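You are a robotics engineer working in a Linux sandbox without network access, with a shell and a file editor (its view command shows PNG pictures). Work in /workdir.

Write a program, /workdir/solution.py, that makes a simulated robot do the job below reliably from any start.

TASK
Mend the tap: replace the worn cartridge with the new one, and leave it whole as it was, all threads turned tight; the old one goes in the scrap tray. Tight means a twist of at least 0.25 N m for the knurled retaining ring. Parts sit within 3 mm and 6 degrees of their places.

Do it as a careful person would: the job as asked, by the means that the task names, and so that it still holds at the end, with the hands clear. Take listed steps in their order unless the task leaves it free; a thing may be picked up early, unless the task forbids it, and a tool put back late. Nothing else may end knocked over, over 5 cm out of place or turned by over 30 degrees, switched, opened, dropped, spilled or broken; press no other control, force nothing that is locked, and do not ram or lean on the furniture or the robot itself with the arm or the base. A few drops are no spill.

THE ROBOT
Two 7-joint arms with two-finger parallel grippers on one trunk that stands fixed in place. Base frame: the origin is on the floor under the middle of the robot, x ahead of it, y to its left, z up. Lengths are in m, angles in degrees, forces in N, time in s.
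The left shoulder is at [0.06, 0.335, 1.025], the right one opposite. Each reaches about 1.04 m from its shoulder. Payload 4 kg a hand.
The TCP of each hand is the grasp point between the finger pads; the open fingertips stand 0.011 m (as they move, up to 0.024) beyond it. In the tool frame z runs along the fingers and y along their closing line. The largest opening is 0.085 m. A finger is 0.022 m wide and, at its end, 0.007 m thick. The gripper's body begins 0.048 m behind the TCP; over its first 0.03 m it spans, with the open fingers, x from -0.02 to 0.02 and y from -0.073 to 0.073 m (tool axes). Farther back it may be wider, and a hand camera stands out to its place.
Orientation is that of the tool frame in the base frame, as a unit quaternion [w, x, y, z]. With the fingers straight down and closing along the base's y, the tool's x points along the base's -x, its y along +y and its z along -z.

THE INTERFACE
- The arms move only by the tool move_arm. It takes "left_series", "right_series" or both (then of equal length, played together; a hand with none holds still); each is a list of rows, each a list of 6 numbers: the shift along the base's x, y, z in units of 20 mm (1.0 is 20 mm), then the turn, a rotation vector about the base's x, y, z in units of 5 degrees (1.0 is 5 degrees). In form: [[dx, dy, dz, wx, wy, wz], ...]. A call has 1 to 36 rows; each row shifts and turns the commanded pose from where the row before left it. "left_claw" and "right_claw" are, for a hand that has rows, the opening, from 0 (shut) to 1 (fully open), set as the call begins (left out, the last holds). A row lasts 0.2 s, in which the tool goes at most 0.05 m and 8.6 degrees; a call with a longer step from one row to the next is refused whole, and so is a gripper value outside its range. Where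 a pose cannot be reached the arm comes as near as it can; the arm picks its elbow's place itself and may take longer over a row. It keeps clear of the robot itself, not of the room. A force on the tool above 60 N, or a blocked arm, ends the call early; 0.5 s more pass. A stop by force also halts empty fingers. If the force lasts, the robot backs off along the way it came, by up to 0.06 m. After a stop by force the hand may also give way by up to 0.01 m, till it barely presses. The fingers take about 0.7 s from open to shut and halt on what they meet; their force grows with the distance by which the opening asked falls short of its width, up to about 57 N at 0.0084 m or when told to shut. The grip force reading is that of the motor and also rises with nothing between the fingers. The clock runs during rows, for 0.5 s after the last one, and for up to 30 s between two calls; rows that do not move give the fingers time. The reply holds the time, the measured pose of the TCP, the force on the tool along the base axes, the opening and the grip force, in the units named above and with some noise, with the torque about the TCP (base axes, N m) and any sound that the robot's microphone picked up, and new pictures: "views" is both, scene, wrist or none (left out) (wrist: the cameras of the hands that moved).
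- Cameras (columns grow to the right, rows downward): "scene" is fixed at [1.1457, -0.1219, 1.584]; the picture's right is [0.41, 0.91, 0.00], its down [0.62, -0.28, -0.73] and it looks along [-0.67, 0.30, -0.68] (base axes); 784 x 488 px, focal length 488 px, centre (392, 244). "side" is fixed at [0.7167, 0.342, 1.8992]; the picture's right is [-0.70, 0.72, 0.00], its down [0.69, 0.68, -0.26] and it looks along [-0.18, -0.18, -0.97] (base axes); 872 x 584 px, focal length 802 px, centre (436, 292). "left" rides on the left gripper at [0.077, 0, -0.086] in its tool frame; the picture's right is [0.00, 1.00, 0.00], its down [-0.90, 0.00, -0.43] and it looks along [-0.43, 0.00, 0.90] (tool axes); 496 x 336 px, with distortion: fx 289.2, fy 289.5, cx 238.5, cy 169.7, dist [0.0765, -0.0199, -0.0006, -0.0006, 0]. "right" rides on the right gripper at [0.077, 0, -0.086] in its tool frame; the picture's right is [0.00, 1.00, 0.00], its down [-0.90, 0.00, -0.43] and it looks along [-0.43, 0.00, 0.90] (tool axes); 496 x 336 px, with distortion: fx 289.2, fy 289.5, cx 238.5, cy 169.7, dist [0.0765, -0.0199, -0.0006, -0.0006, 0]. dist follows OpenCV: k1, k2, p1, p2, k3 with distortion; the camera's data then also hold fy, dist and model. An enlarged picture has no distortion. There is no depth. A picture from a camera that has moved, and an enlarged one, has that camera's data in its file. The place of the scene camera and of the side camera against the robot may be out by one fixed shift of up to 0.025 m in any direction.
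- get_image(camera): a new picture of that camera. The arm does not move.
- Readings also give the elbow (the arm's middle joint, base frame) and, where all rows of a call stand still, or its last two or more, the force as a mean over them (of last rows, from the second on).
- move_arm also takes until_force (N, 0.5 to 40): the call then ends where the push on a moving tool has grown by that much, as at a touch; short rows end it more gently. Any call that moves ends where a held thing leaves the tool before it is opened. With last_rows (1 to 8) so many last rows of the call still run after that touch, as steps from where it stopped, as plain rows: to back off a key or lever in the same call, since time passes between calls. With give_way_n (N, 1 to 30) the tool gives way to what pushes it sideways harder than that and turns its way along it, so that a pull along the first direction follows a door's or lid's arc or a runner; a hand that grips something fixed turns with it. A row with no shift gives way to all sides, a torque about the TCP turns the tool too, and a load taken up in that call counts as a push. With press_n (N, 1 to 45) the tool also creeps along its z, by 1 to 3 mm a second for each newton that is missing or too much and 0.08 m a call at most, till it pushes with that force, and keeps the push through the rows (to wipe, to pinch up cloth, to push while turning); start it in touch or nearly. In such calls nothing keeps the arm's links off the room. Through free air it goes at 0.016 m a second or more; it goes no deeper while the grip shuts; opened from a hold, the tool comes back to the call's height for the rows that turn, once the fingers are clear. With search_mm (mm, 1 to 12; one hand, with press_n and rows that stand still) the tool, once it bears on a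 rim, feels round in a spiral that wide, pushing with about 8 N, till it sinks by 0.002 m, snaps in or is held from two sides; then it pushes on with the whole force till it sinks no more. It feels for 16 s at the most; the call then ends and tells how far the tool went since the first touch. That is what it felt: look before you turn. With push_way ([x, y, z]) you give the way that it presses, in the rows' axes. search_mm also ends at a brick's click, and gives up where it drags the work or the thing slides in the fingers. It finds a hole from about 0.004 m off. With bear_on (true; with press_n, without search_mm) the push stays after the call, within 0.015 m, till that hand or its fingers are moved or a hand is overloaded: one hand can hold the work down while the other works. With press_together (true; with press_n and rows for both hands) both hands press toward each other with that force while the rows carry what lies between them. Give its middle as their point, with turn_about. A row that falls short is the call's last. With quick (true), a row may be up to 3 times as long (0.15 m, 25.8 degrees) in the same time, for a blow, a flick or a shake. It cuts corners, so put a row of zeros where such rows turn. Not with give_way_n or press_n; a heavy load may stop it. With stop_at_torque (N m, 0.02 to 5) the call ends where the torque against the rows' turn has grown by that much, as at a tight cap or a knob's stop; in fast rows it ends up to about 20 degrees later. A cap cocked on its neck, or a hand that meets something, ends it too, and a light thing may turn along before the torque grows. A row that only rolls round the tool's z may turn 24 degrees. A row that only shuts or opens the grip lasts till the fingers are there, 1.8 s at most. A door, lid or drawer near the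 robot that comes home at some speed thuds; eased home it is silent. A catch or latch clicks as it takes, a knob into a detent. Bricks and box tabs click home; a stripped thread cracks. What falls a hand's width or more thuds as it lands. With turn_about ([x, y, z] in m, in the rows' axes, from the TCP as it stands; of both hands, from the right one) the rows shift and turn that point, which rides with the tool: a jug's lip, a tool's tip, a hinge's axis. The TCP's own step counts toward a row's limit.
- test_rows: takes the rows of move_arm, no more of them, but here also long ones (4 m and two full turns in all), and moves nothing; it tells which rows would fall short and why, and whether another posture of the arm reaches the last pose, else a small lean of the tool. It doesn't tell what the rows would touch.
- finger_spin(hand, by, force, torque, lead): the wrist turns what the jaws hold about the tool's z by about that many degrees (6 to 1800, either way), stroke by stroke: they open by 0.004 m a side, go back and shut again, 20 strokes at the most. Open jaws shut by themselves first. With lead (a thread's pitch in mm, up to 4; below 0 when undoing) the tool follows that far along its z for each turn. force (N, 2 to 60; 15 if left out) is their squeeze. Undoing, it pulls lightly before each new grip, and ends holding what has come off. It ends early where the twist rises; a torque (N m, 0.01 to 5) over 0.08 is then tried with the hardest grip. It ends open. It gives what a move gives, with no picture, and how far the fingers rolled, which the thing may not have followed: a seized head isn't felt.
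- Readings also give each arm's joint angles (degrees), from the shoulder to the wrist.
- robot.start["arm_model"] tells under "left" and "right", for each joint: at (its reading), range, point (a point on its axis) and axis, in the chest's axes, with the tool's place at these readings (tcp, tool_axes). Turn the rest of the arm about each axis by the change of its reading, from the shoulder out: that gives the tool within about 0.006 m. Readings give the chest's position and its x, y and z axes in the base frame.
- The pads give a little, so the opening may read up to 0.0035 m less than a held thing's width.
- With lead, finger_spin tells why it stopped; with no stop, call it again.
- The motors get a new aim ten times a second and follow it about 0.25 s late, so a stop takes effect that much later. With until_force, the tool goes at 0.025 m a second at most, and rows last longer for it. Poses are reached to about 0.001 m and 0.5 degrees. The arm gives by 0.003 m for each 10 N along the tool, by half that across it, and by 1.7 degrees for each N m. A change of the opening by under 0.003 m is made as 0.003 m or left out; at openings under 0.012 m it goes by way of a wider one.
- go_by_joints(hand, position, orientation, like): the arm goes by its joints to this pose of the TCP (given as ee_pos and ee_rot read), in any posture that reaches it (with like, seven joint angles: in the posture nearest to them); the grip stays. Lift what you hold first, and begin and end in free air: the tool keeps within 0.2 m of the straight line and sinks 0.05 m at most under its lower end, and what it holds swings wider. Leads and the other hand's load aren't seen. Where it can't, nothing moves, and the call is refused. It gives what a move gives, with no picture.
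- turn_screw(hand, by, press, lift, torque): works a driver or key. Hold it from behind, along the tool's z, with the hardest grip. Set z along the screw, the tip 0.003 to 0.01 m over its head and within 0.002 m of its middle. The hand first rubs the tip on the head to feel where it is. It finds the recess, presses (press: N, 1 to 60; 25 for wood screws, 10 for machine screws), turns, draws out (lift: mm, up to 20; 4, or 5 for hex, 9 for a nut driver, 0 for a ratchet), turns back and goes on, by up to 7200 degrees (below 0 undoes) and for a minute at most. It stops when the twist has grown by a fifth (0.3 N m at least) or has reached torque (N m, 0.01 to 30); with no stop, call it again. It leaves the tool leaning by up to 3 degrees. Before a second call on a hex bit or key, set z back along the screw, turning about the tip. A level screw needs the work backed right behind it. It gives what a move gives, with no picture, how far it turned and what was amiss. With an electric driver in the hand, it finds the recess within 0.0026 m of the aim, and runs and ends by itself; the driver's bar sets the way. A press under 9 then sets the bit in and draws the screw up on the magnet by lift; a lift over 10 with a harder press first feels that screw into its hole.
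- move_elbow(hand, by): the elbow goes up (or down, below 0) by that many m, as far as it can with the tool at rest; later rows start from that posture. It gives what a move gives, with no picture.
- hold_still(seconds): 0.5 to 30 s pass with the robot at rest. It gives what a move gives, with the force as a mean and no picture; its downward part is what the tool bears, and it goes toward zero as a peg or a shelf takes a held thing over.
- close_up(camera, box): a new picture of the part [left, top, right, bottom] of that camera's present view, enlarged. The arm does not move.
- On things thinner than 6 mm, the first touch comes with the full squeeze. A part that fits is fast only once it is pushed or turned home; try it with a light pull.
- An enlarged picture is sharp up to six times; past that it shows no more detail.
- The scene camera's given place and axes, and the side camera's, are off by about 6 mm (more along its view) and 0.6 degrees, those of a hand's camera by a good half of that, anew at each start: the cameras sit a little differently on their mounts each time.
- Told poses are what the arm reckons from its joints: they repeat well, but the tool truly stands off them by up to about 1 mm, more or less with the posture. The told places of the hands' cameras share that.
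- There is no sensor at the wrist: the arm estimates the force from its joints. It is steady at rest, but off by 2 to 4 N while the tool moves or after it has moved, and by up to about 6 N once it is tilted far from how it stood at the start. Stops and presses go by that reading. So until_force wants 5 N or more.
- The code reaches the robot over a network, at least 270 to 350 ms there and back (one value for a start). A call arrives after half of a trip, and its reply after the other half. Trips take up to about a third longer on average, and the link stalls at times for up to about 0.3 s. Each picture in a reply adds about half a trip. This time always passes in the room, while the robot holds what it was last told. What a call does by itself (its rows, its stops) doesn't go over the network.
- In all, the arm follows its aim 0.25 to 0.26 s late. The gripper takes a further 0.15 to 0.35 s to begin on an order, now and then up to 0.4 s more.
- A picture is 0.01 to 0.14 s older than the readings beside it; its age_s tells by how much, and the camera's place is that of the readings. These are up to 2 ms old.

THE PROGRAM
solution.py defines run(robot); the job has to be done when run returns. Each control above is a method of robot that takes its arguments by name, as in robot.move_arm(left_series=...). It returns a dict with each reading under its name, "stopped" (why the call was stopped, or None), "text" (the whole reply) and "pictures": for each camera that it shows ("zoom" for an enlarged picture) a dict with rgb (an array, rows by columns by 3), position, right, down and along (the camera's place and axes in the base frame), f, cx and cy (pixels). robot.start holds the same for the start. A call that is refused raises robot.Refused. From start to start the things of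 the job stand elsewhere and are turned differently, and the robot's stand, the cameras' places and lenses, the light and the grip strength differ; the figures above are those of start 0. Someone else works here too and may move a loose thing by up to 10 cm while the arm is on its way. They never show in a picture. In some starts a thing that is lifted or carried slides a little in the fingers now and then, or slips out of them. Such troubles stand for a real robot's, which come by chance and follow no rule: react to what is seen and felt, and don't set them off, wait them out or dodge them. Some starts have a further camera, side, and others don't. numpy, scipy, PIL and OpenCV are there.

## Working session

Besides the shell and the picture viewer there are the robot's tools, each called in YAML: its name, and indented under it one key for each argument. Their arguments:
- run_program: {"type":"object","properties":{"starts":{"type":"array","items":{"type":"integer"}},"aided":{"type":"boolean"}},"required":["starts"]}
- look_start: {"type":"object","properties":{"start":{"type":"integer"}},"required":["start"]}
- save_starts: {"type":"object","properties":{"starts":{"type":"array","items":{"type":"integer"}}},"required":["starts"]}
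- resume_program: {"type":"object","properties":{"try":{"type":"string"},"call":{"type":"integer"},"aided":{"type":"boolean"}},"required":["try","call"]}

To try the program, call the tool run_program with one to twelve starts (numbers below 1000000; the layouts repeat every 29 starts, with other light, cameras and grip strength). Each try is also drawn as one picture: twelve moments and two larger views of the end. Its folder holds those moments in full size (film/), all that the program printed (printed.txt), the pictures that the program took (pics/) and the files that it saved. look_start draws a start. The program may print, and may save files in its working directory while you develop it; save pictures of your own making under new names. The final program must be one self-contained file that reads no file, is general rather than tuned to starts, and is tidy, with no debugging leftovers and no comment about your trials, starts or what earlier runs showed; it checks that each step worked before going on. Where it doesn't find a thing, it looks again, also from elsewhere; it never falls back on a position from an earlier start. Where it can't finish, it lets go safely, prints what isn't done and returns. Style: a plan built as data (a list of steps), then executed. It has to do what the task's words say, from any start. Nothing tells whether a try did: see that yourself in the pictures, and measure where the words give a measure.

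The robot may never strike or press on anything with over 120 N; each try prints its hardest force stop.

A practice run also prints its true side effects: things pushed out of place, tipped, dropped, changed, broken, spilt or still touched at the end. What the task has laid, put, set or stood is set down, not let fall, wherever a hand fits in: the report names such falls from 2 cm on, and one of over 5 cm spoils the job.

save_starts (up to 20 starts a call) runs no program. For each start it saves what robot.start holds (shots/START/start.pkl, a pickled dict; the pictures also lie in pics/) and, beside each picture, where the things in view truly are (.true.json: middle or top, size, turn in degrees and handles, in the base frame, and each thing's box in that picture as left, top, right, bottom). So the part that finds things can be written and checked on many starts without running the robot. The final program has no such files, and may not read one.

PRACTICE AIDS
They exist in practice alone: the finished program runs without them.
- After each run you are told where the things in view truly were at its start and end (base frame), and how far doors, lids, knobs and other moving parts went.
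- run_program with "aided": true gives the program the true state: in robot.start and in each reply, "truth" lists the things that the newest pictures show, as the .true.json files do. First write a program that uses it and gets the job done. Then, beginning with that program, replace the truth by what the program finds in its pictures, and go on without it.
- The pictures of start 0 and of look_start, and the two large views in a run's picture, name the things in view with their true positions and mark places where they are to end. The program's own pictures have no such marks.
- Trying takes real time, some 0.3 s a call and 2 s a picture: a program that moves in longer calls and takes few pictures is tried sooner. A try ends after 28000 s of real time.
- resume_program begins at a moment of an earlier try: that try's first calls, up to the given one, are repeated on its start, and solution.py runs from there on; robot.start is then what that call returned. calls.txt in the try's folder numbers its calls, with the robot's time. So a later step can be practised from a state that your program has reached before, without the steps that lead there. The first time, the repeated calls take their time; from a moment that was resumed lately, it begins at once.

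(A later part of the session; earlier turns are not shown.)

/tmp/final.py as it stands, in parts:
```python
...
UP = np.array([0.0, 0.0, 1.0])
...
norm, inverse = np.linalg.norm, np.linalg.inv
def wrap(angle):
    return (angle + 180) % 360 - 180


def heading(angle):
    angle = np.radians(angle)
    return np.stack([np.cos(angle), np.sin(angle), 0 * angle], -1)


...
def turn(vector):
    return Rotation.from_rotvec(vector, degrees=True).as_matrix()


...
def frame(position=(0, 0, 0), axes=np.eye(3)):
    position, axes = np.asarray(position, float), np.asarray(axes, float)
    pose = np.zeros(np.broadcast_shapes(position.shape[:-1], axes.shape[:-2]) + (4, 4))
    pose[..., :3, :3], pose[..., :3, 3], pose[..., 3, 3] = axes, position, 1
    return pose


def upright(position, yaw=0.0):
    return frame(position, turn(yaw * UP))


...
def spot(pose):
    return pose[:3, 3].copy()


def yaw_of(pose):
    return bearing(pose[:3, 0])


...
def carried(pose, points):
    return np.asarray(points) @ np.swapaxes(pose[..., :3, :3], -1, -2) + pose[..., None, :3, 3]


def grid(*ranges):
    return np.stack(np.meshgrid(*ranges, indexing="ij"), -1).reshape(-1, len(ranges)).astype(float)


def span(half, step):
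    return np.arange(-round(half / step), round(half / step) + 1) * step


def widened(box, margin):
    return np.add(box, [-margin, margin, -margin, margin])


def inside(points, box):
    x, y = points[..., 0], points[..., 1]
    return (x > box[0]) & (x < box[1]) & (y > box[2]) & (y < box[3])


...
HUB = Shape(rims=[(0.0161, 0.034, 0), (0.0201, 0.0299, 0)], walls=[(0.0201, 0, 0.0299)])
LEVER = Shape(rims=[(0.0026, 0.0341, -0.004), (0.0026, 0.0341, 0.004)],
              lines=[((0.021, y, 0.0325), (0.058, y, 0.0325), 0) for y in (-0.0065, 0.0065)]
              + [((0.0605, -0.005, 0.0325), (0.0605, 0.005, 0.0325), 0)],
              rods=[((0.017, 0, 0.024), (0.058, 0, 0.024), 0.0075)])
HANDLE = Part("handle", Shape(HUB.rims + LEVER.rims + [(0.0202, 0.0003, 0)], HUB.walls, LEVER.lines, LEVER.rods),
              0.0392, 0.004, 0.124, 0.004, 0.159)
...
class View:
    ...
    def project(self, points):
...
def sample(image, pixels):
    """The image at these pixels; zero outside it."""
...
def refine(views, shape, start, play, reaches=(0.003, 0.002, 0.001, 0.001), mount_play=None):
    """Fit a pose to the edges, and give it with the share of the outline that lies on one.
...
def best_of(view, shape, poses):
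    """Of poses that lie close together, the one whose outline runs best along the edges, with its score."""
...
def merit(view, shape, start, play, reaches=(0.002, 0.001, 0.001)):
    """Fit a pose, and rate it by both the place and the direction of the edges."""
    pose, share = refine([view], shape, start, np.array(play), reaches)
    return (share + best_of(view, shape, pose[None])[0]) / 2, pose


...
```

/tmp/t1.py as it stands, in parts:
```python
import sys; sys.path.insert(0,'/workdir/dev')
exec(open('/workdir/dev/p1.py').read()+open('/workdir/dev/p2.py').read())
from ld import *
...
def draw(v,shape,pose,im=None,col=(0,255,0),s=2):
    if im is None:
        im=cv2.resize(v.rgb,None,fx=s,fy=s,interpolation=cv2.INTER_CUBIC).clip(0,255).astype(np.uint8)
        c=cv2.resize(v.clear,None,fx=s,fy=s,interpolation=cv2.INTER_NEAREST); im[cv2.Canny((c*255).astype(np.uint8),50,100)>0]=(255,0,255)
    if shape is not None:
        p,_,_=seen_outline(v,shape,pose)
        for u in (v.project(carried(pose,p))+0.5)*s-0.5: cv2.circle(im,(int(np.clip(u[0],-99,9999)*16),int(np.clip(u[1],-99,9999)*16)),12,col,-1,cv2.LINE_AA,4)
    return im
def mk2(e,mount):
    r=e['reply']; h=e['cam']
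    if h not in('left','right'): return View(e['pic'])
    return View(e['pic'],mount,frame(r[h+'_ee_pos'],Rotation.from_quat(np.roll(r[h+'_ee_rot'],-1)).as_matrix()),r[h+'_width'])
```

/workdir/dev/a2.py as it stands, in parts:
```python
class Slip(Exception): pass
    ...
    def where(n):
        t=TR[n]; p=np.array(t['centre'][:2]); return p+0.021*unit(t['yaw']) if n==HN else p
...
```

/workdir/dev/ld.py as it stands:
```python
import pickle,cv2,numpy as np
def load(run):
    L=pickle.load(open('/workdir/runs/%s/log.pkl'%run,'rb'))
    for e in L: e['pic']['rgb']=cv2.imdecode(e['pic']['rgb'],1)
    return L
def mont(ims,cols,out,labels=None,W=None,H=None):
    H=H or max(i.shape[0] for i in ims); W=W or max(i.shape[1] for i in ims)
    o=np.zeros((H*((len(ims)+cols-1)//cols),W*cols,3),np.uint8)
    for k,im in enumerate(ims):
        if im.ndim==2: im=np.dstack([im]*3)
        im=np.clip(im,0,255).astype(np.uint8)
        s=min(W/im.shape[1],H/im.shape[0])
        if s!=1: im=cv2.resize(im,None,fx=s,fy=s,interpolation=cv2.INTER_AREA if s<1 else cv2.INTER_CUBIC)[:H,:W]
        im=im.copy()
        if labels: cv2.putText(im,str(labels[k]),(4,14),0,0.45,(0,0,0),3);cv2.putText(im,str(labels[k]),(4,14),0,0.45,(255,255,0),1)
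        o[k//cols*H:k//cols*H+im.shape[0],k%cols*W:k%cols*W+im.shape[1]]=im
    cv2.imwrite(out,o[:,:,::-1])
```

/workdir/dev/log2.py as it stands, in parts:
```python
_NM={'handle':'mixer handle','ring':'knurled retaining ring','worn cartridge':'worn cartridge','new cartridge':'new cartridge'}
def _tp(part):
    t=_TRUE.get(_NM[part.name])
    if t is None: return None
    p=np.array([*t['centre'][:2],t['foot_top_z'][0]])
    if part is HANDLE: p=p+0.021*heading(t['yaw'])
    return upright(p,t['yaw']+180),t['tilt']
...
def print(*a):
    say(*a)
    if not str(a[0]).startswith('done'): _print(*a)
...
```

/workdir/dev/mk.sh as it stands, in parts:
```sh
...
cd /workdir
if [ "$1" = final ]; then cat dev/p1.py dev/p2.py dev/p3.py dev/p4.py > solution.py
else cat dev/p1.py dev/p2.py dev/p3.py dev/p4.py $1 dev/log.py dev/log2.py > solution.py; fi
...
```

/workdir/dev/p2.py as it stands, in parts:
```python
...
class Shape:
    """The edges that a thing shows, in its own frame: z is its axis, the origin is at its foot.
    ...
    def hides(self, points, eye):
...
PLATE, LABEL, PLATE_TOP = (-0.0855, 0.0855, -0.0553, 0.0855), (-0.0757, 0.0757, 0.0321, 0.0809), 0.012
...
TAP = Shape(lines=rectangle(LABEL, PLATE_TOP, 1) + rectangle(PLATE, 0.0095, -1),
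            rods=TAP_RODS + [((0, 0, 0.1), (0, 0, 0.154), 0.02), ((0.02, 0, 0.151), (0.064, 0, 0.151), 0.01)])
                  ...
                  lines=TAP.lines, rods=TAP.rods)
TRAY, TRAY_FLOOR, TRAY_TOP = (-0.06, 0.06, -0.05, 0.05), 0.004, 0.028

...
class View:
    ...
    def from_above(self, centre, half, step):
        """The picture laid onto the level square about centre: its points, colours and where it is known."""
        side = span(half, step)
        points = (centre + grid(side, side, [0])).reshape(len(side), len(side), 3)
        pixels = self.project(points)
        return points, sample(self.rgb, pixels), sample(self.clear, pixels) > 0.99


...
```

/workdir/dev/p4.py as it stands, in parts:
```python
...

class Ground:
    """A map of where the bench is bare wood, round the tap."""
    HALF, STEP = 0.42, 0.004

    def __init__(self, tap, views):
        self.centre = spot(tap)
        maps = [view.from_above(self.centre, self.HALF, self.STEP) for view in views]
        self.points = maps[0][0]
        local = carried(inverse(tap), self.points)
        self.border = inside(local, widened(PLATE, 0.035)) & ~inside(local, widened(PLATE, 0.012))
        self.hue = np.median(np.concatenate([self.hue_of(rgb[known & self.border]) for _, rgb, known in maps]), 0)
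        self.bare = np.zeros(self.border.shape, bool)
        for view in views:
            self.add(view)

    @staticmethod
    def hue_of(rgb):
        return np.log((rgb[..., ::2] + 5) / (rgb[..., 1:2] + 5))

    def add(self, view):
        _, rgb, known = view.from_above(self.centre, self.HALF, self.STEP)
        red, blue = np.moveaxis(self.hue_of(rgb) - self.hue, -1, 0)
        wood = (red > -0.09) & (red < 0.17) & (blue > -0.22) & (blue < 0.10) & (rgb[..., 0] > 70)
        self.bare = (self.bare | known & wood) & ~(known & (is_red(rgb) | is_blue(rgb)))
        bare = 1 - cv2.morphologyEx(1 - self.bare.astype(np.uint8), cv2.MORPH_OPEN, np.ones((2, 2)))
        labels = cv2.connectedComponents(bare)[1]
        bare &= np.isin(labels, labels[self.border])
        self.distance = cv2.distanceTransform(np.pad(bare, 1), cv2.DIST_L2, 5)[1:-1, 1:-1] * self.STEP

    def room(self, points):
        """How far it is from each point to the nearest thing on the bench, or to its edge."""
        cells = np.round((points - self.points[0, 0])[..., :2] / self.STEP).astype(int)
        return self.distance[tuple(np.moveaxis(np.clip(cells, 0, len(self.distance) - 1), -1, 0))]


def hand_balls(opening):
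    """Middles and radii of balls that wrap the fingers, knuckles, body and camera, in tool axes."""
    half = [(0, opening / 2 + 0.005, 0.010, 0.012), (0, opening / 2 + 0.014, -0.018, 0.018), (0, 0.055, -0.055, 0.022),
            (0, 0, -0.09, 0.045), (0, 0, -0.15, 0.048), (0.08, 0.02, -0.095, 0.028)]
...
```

View /tmp/v/m.png

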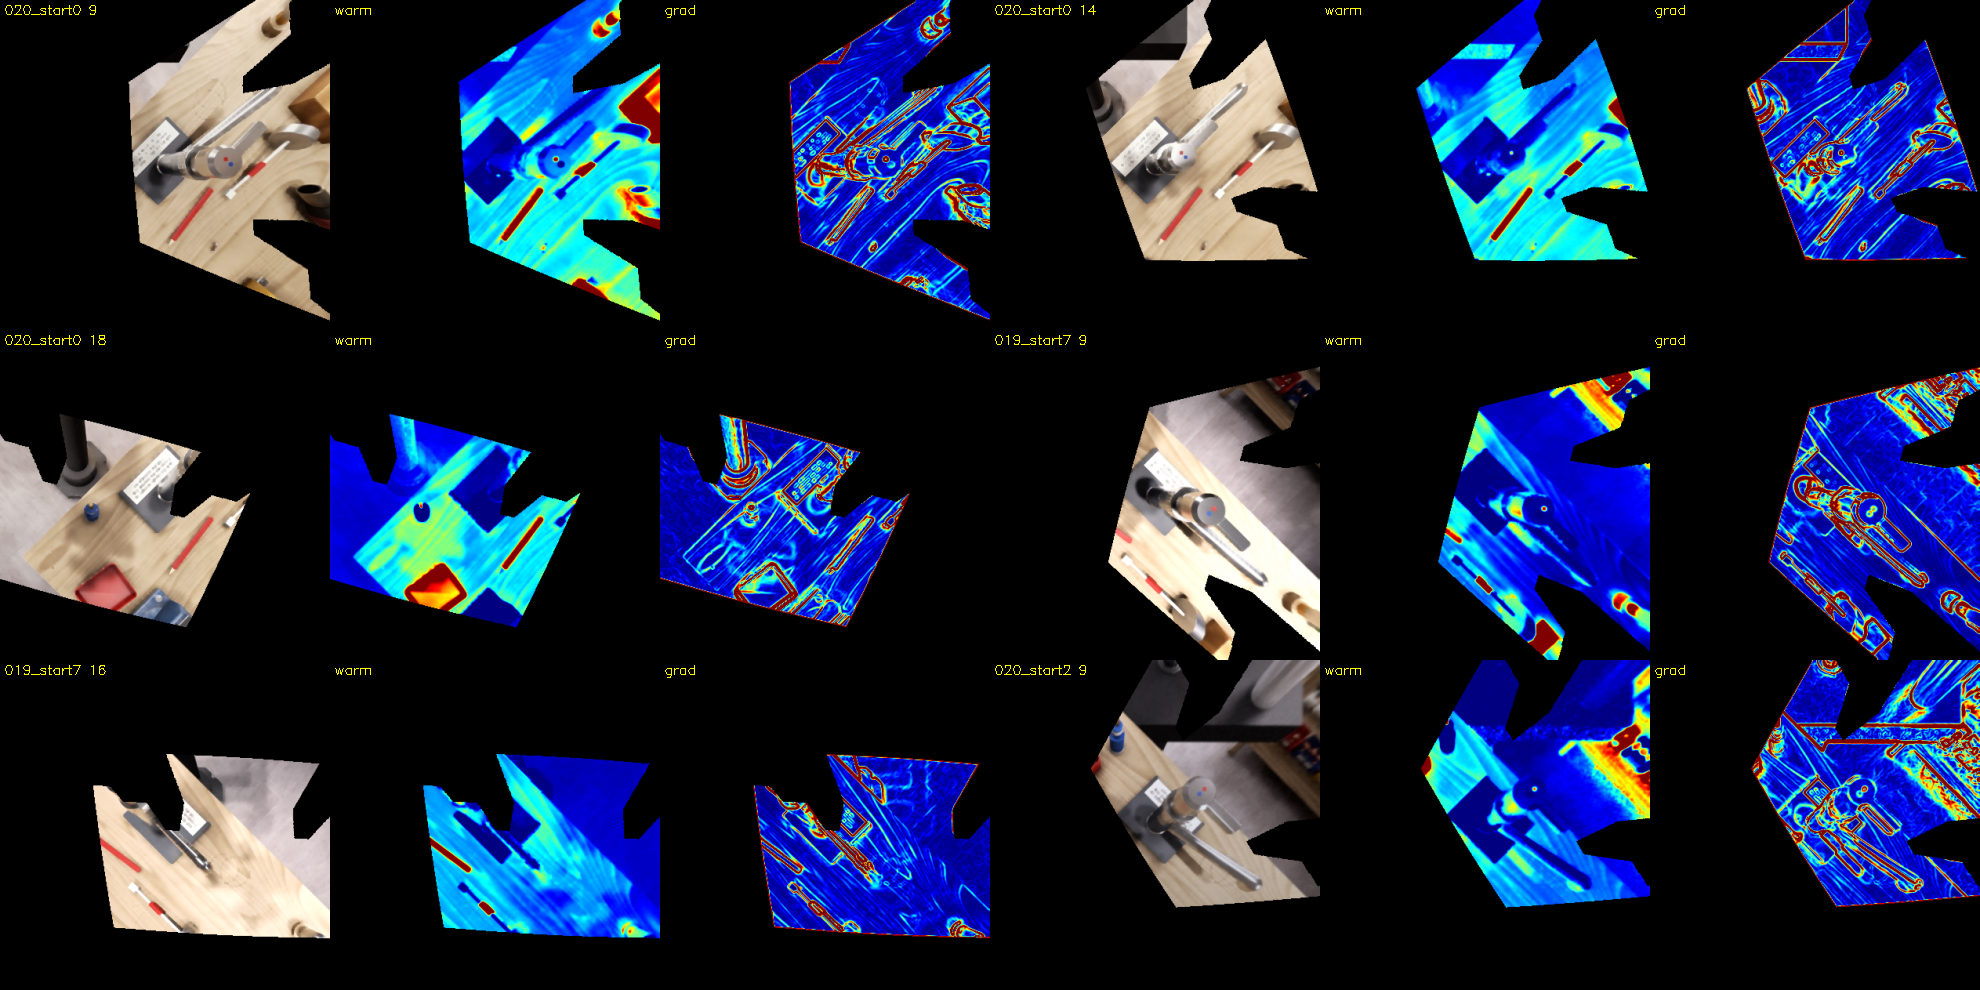

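```bash
cd /workdir; python - <<'E'
s=open('dev/p4.py').read()
a=s.index('class Ground:'); b=s.index('    def room(self, points):')
s=s[:a]+'''class Ground:
    """A map of where the bench is bare wood, round the tap. Each view has a vote on what it shows."""
    HALF, STEP = 0.42, 0.002

    def __init__(self, tap, views):
        self.centre = spot(tap)
        maps = [view.from_above(self.centre, self.HALF, self.STEP) for view in views]
        self.points = maps[0][0]
        local = carried(inverse(tap), self.points)
        self.plate = inside(local, widened(PLATE, 0.006))
        self.border = inside(local, widened(PLATE, 0.035)) & ~inside(local, widened(PLATE, 0.012))
        samples = np.concatenate([rgb[known & self.border & (rgb.max(2) < 250)] for _, rgb, known in maps])
        self.wood = np.median(self.yellowness(samples))
        self.votes = np.zeros(self.plate.shape)
        for view in views:
            self.add(view, tap)

    @staticmethod
    def yellowness(rgb):
        return np.log((rgb[..., 1] + 10) / (rgb[..., 2] + 10))

    def add(self, view, tap):
        _, rgb, known = view.from_above(self.centre, self.HALF, self.STEP)
        local = carried(inverse(tap), self.points[known])
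        known[known] = ~TAP_BULK.hides(local, spot(inverse(tap) @ view.pose))
        known = cv2.erode(known.astype(np.uint8), np.ones((7, 7))) > 0
        rgb = cv2.GaussianBlur(cv2.morphologyEx(rgb, cv2.MORPH_CLOSE, np.ones((3, 3))), (0, 0), 0.8)
        yellow, glare = self.yellowness(rgb) - self.wood, rgb[..., 1] > 235
        sharp = norm(np.gradient(np.log(rgb[..., 2] + 10)), axis=0) > 0.11
        thing = sharp | (yellow > 0.22) | (yellow < -0.09) & ~glare
        thing = cv2.morphologyEx(thing.astype(np.uint8), cv2.MORPH_CLOSE, np.ones((7, 7)))
        self.votes = np.clip(self.votes + known * np.where(thing, -1.1, np.where(glare, 0.3, 1.0)), -2, 2)
        taken = cv2.morphologyEx(((self.votes <= 0) | self.plate).astype(np.uint8), cv2.MORPH_OPEN, np.ones((3, 3)))
        labels = cv2.connectedComponents(1 - taken)[1]
        bare = (np.isin(labels, labels[self.border]) & (taken == 0)).astype(np.uint8)
        self.distance = cv2.distanceTransform(np.pad(bare, 1), cv2.DIST_L2, 5)[1:-1, 1:-1] * self.STEP

'''+s[b:]
open('dev/p4.py','w').write(s)
s=open('dev/p2.py').read()
s=s.replace('''TRAY, TRAY_FLOOR''','''TAP_BULK = Shape(rods=[(start, end, radius + 0.004) for start, end, radius in TAP.rods])
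TRAY, TRAY_FLOOR''')
open('dev/p2.py','w').write(s)
E
cat > /tmp/g3.py <<'E'
exec(open('/tmp/t1.py').read())
exec(open('/workdir/dev/p3.py').read()+open('/workdir/dev/p4.py').read())
import pickle,time
ims=[];lab=[]
for run in sys.argv[1:]:
  L=load(run); S=pickle.load(open('/workdir/runs/%s/state.pkl'%run,'rb'))
  V=lambda t:[mk2(e,S['mount']) for e in L if not e['zoom'] and e['cam']==S['arm'] and e['tag'].startswith(t)]
  t=time.time()
  G=Ground(S['tap'],V('measure'))
  for v in V('find_loose'): G.add(v,S['tap'])
  print(time.time()-t,G.wood)
  M=[v.from_above(G.centre,.42,.002) for v in V(('measure','find_loose'))]
  A=np.array([np.where(k[...,None],rgb,np.nan) for _,rgb,k in M]); med=np.nan_to_num(np.nanmedian(A,0))
  im=med.copy(); im[G.distance==0]*=[1,0.4,0.4]; im[(np.abs(G.distance-0.04)<0.001)]=[0,160,0]; im[(np.abs(G.distance-0.06)<0.001)]=[0,0,255]
  ims+=[im]; lab+=[run]
mont(ims,3,'/tmp/v/m.png',lab,600,600)
E
python /tmp/g3.py 020_start0 019_start7 020_start2 2>&1 | grep -v Warn
```

```text
  A=np.array([np.where(k[...,None],rgb,np.nan) for _,rgb,k in M]); med=np.nan_to_num(np.nanmedian(A,0))
0.8196139335632324 0.18499725
0.724625825881958 0.15958986
0.6978991031646729 0.15164196
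```

View /tmp/v/m.png

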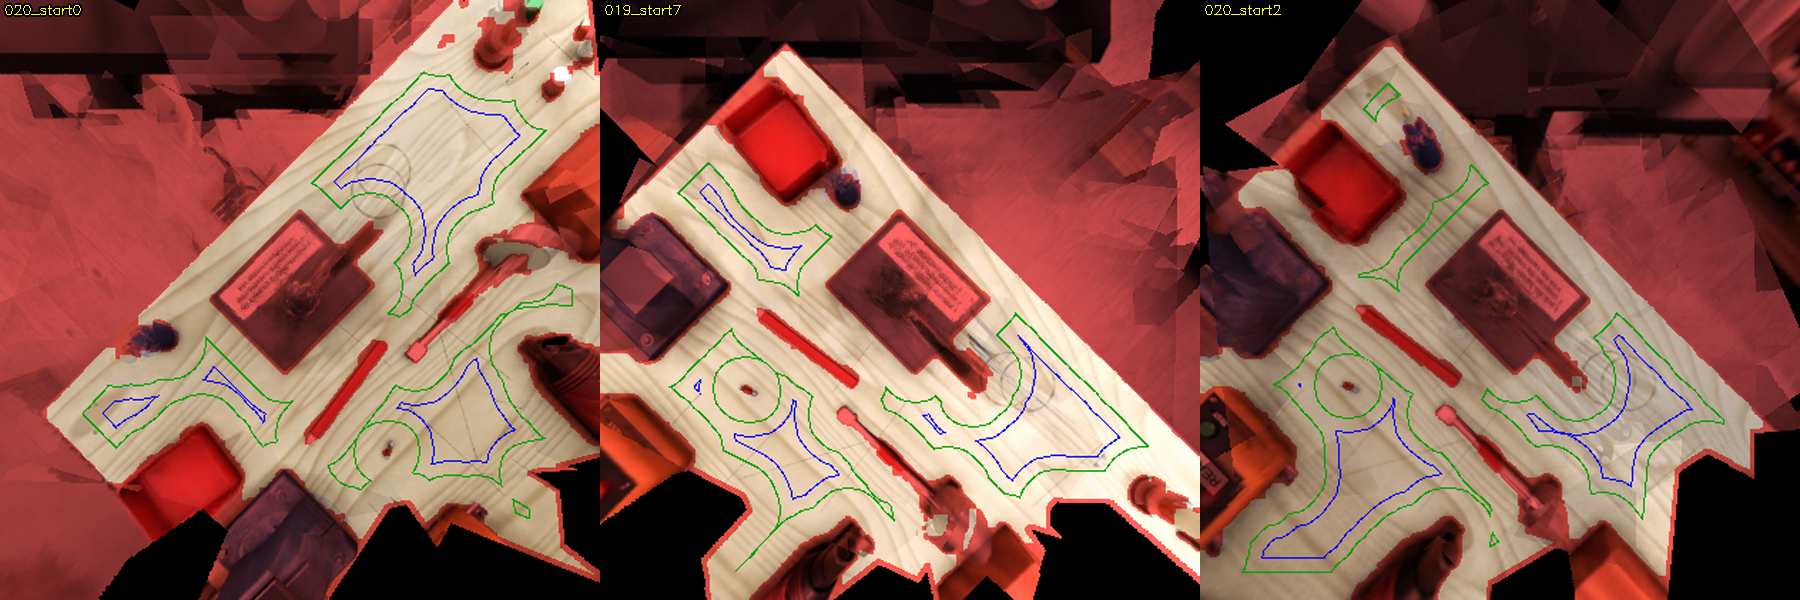

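```bash
cd /workdir; cat > /tmp/h1.py <<'E'
exec(open('/tmp/t1.py').read())
import pickle
ims=[];lab=[]
for run in ('020_start2','019_start7','020_start0'):
  L=load(run); S=pickle.load(open('/workdir/runs/%s/state.pkl'%run,'rb'))
  for i,e in enumerate(L):
    if e['zoom'] and ('handle' in e['tag'] or 'press' in e['tag']):
        t=e['truth'].get('mixer handle')
        if not t: continue
        v=mk2(e,S['mount'])
        p=upright(np.array([*t['centre'][:2],t['foot_top_z'][0]])+0.021*heading(t['yaw'])+[0,-0.0015,0],t['yaw']+180)
        sh=Shape(HUB.rims,HUB.walls)
        p=best_of(v,sh,frame(grid(span(.004,.0005),span(.004,.0005),[0]))@p)[1]
        p,q=refine([v],sh,p,np.array([.002,.002,.001,0,0,0]),(.001,.001,.0005))
        ims.append(draw(v,HANDLE.shape,p,s=1.4)); lab.append('%s %d'%(run,i))
print(t)
mont(ims[:6],3,'/tmp/v/m.png',lab,660,450)
E
python /tmp/h1.py
```

```text
{'name': 'mixer handle', 'centre': [0.569, 0.344, 0.991], 'size': [0.082, 0.04, 0.034], 'yaw': -45.0, 'tilt': 0, 'foot_top_z': [0.974, 1.008]}
```

View /tmp/v/m.png

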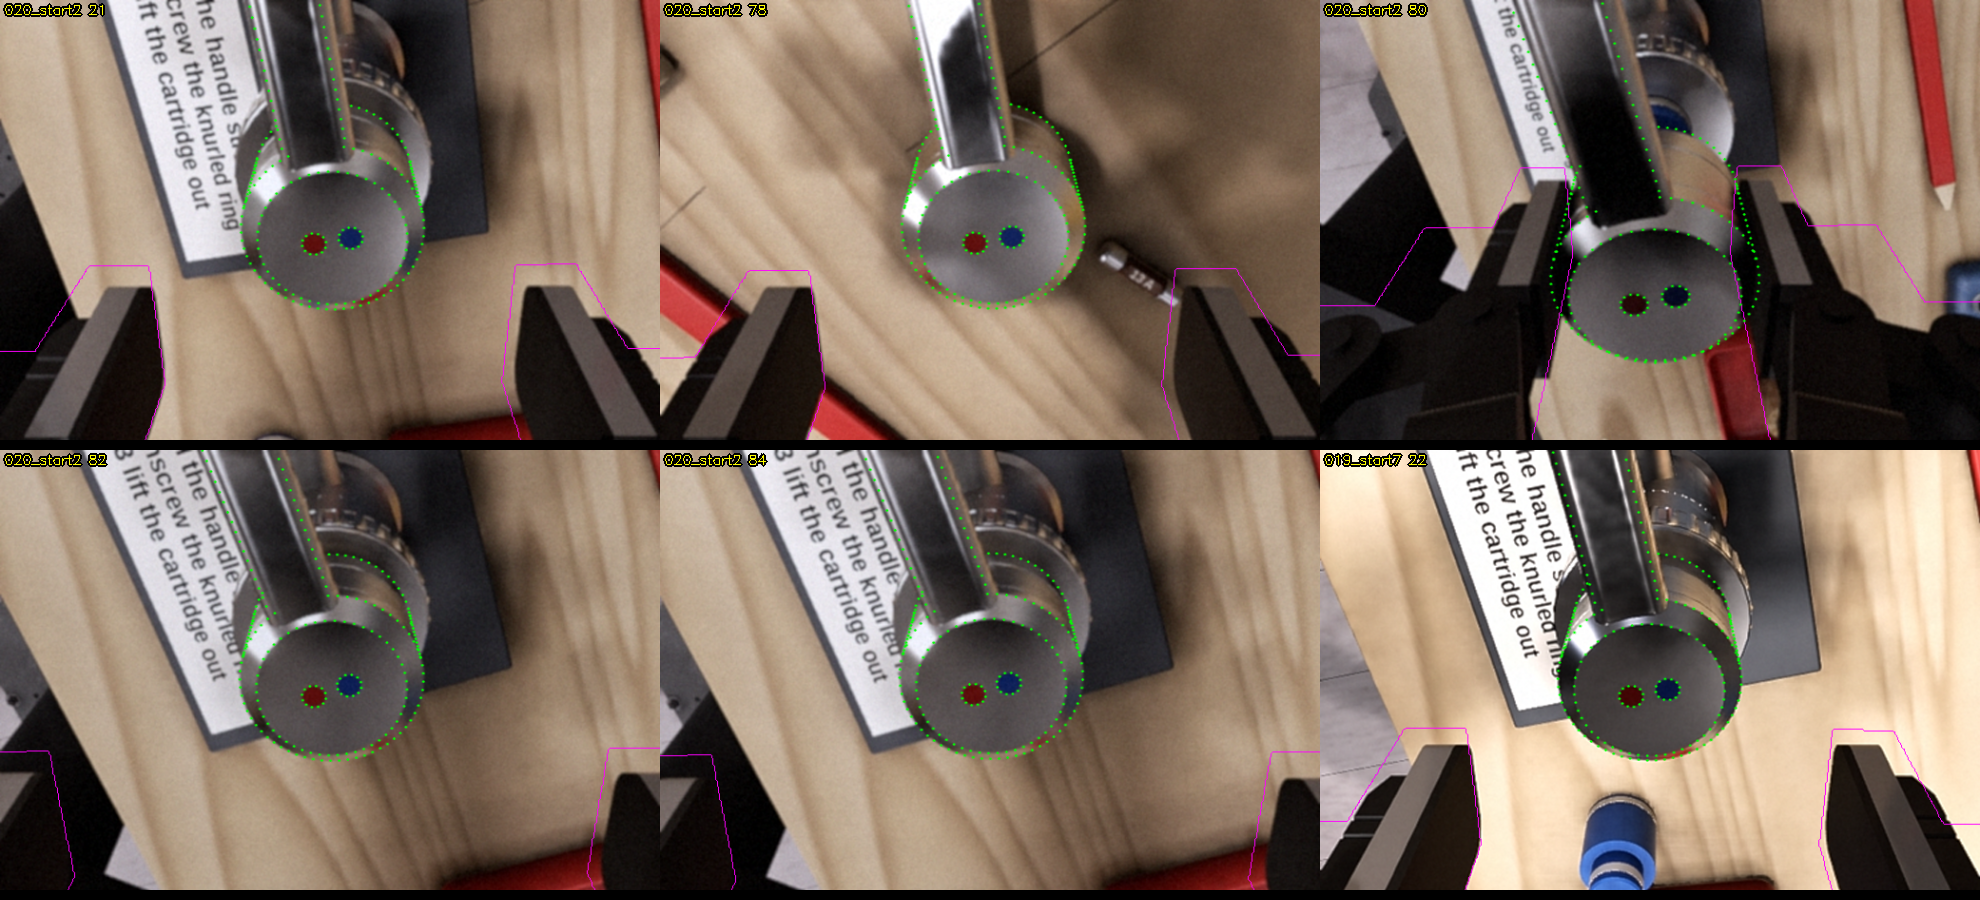

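```bash
cd /workdir; cat > /tmp/h2.py <<'E'
exec(open('/tmp/t1.py').read())
import pickle
ims=[];lab=[];F=[]
sh=Shape(HUB.rims+LEVER.rims,HUB.walls)
for run,idx in (('020_start2',(20,77,79,81)),('019_start7',(21,24,11,9)),('020_start0',(21,9,11))):
  L=load(run); S=pickle.load(open('/workdir/runs/%s/state.pkl'%run,'rb'))
  for i in idx:
        e=L[i]
        t=e['truth'].get('mixer handle')
        if not t or e['zoom']: continue
        v=mk2(e,S['mount'])
        p=upright(np.array([*t['centre'][:2],t['foot_top_z'][0]])+0.021*heading(t['yaw'])+[0,-0.0015,0],t['yaw']+180)
        p=best_of(v,sh,frame(grid(span(.004,.0005),span(.004,.0005),[0]))@p)[1]
        p,q=refine([v],sh,p,np.array([.002,.002,.001,0,0,0]),(.001,.001,.0005))
        xs,ys=np.arange(-0.025,0.075,0.0002),np.arange(-0.025,0.025,0.0002)
        P=grid(xs,ys,[0.032]).reshape(len(xs),len(ys),3)
        im=sample(v.rgb,v.project(carried(p,P).reshape(-1,3)).reshape(len(xs),len(ys),2)).transpose(1,0,2).copy()
        for y in (-0.008,-0.006,0.006,0.008): im[int((y+.025)/.0002),::8]=[0,255,0]
        for x in (0.06,0.062): im[::8,int((x+.025)/.0002)]=[0,255,0]
        ims.append(im); lab.append('%s %d eye %s'%(run,i,np.round(spot(inverse(p)@v.pose)*1000).astype(int)))
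mont(ims,3,'/tmp/v/m.png',lab,600,300)
E
python /tmp/h2.py
```

```text
(no output)
```

View /tmp/v/m.png

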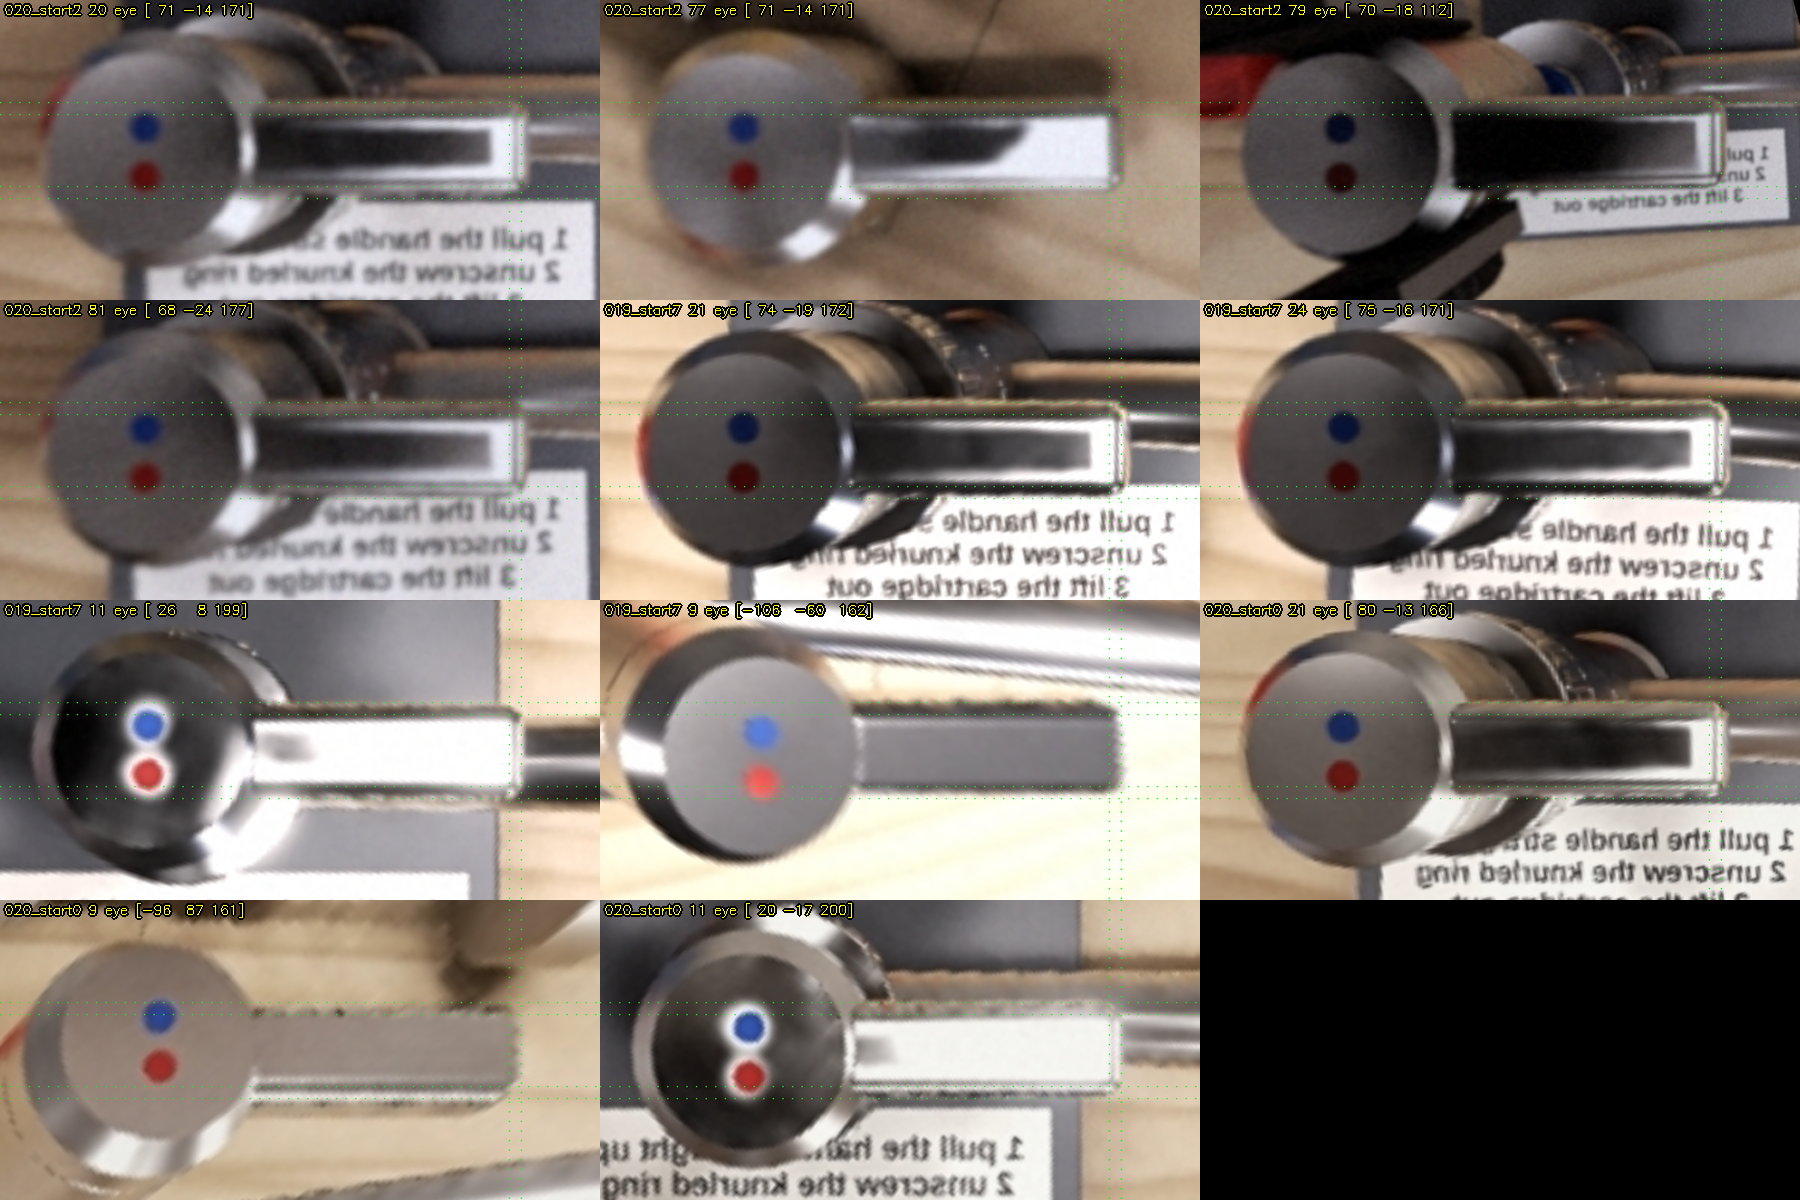

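```bash
cd /workdir; cat > /tmp/h3.py <<'E'
exec(open('/tmp/t1.py').read())
import pickle
ims=[];lab=[]
run='019_start7'
L=load(run); S=pickle.load(open('/workdir/runs/%s/state.pkl'%run,'rb'))
sh=Shape(rims=[(0.0251,0,0)],walls=[(0.0253,0,0.018)])
sh2=Shape(rims=[(0.0251,0,0),(0.0213,0,0),(0.0127,0.016,0),(0.0127,0.0195,0),(0.0213,0.016,0)])
for i in (54,57,59):
    v=mk2(L[i],S['mount'])
    p=frame([0.8527,0.2699,0.8512+0.0195] if i<59 else [0.6115,0.1205,1.0305],turn([180,0,0]))
    p=best_of(v,sh,frame(grid(span(.005,.0005),span(.005,.0005),[0]))@p)[1]
    p,q=refine([v],sh,p,np.array([.002,.002,.0001 if i<59 else .003,0,0,0]),(.001,.001,.0005)); print(spot(p),q)
    ims.append(draw(v,sh2,p,s=2)[:,150:-150]); lab.append('%s %d'%(run,i))
mont(ims,3,'/tmp/v/m.png',lab,690,672)
# lever variants
def lever(ls): return Shape(HUB.rims+LEVER.rims+[(0.0202,0.0003,0)],HUB.walls,[((0.021,s*y,z),(0.059,s*y,z),0) for y,z in ls for s in (-1,1)]+[((0.061,-0.005,0.032),(0.061,0.005,0.032),0)],[((0.017,y,0.028),(0.06,y,0.028),0.004) for y in (-0.0035,0.0035)])
V={'old':HANDLE.shape,'flat':lever([(0.0058,0.032)]),'both':lever([(0.0058,0.032),(0.0075,0.029)]),'outer':lever([(0.0075,0.029)]),'mid':lever([(0.0068,0.031),(0.0068,0.025)])}
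R={k:[] for k in V}
for run in ('020_start2','019_start7','020_start0'):
  L=load(run); S=pickle.load(open('/workdir/runs/%s/state.pkl'%run,'rb'))
  for i,e in enumerate(L):
    t=e['truth'].get('mixer handle')
    if not t or e['cam']!=S['arm'] or t['tilt']>2 or not ('handle' in e['tag'] or 'press' in e['tag']): continue
    v=mk2(e,S['mount'])
    p=upright(np.array([*t['centre'][:2],t['foot_top_z'][0]])+0.021*heading(t['yaw'])+[0,-0.0015,0],t['yaw']+180)
    s,p=best_of(v,HUB,frame(grid(span(.004,.0005),span(.004,.0005),[0]))@p)
    if s<0.4: continue
    for k,sh in V.items():
        q=best_of(v,sh,p@frame(axes=turn(np.outer(span(8,0.5),UP))))[1]
        sc,q=merit(v,sh,q,[.001,.001,.001,0,0,2],(0.001,0.001,0.0005)); R[k].append((round(float(wrap(yaw_of(q)-t['yaw']-180)),1),sc))
for k in R: a=np.array(R[k]); print(k,a[:,0].tolist(),a[:,0].std().round(2),a[:,1].mean().round(2))
E
python /tmp/h3.py
```

```text
[0.85280528 0.2708821  0.87090591] 0.5949367088607594
[0.85260191 0.27096627 0.87092353] 0.7468354430379747
[0.61149988 0.11738003 1.02980605] 0.5172413793103449
old [1.5, 1.4, -1.4, -2.1, 0.6, 0.5, 0.8, -0.5, -0.3, 1.6, 1.4, -4.6, 0.2, -1.2, 1.3, -2.0, 1.2, 1.3, 1.3, 1.4, -1.0, 0.0, 1.3, 1.4, -0.1] 1.49 0.74
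flat [3.0, 0.8, -0.3, 1.0, 0.2, -0.0, 0.5, -1.7, 0.9, -3.5, 1.1, -3.7, 0.0, -0.9, -1.4, -2.1, -0.5, -0.7, 2.1, 0.2, -0.3, 2.9, -1.0, 0.1, -1.0] 1.6 0.75
both [2.8, -1.2, -0.6, 0.0, -0.4, -0.1, -1.5, -1.5, -0.3, -0.8, 1.0, -0.9, -0.1, -1.4, -1.5, 1.0, -1.7, 0.6, 0.8, 0.0, -0.6, 2.5, -1.1, -1.0, -1.0] 1.16 0.73
outer [1.2, 2.4, -0.9, -0.9, -1.3, -1.9, -1.1, -1.4, -1.9, -0.6, 0.9, 3.6, -0.2, -1.6, 0.6, 0.8, 0.4, 0.5, 0.6, -0.5, -1.9, 2.3, -1.2, -1.5, -1.1] 1.45 0.75
mid [1.7, 2.1, -1.6, -1.7, 0.9, 0.8, -0.1, -0.6, -0.2, 2.1, 1.3, -1.9, -2.0, -1.8, 0.9, -2.0, -1.9, -0.8, -0.7, -0.9, -2.2, 2.1, 1.7, 1.8, -0.9] 1.52 0.74
```

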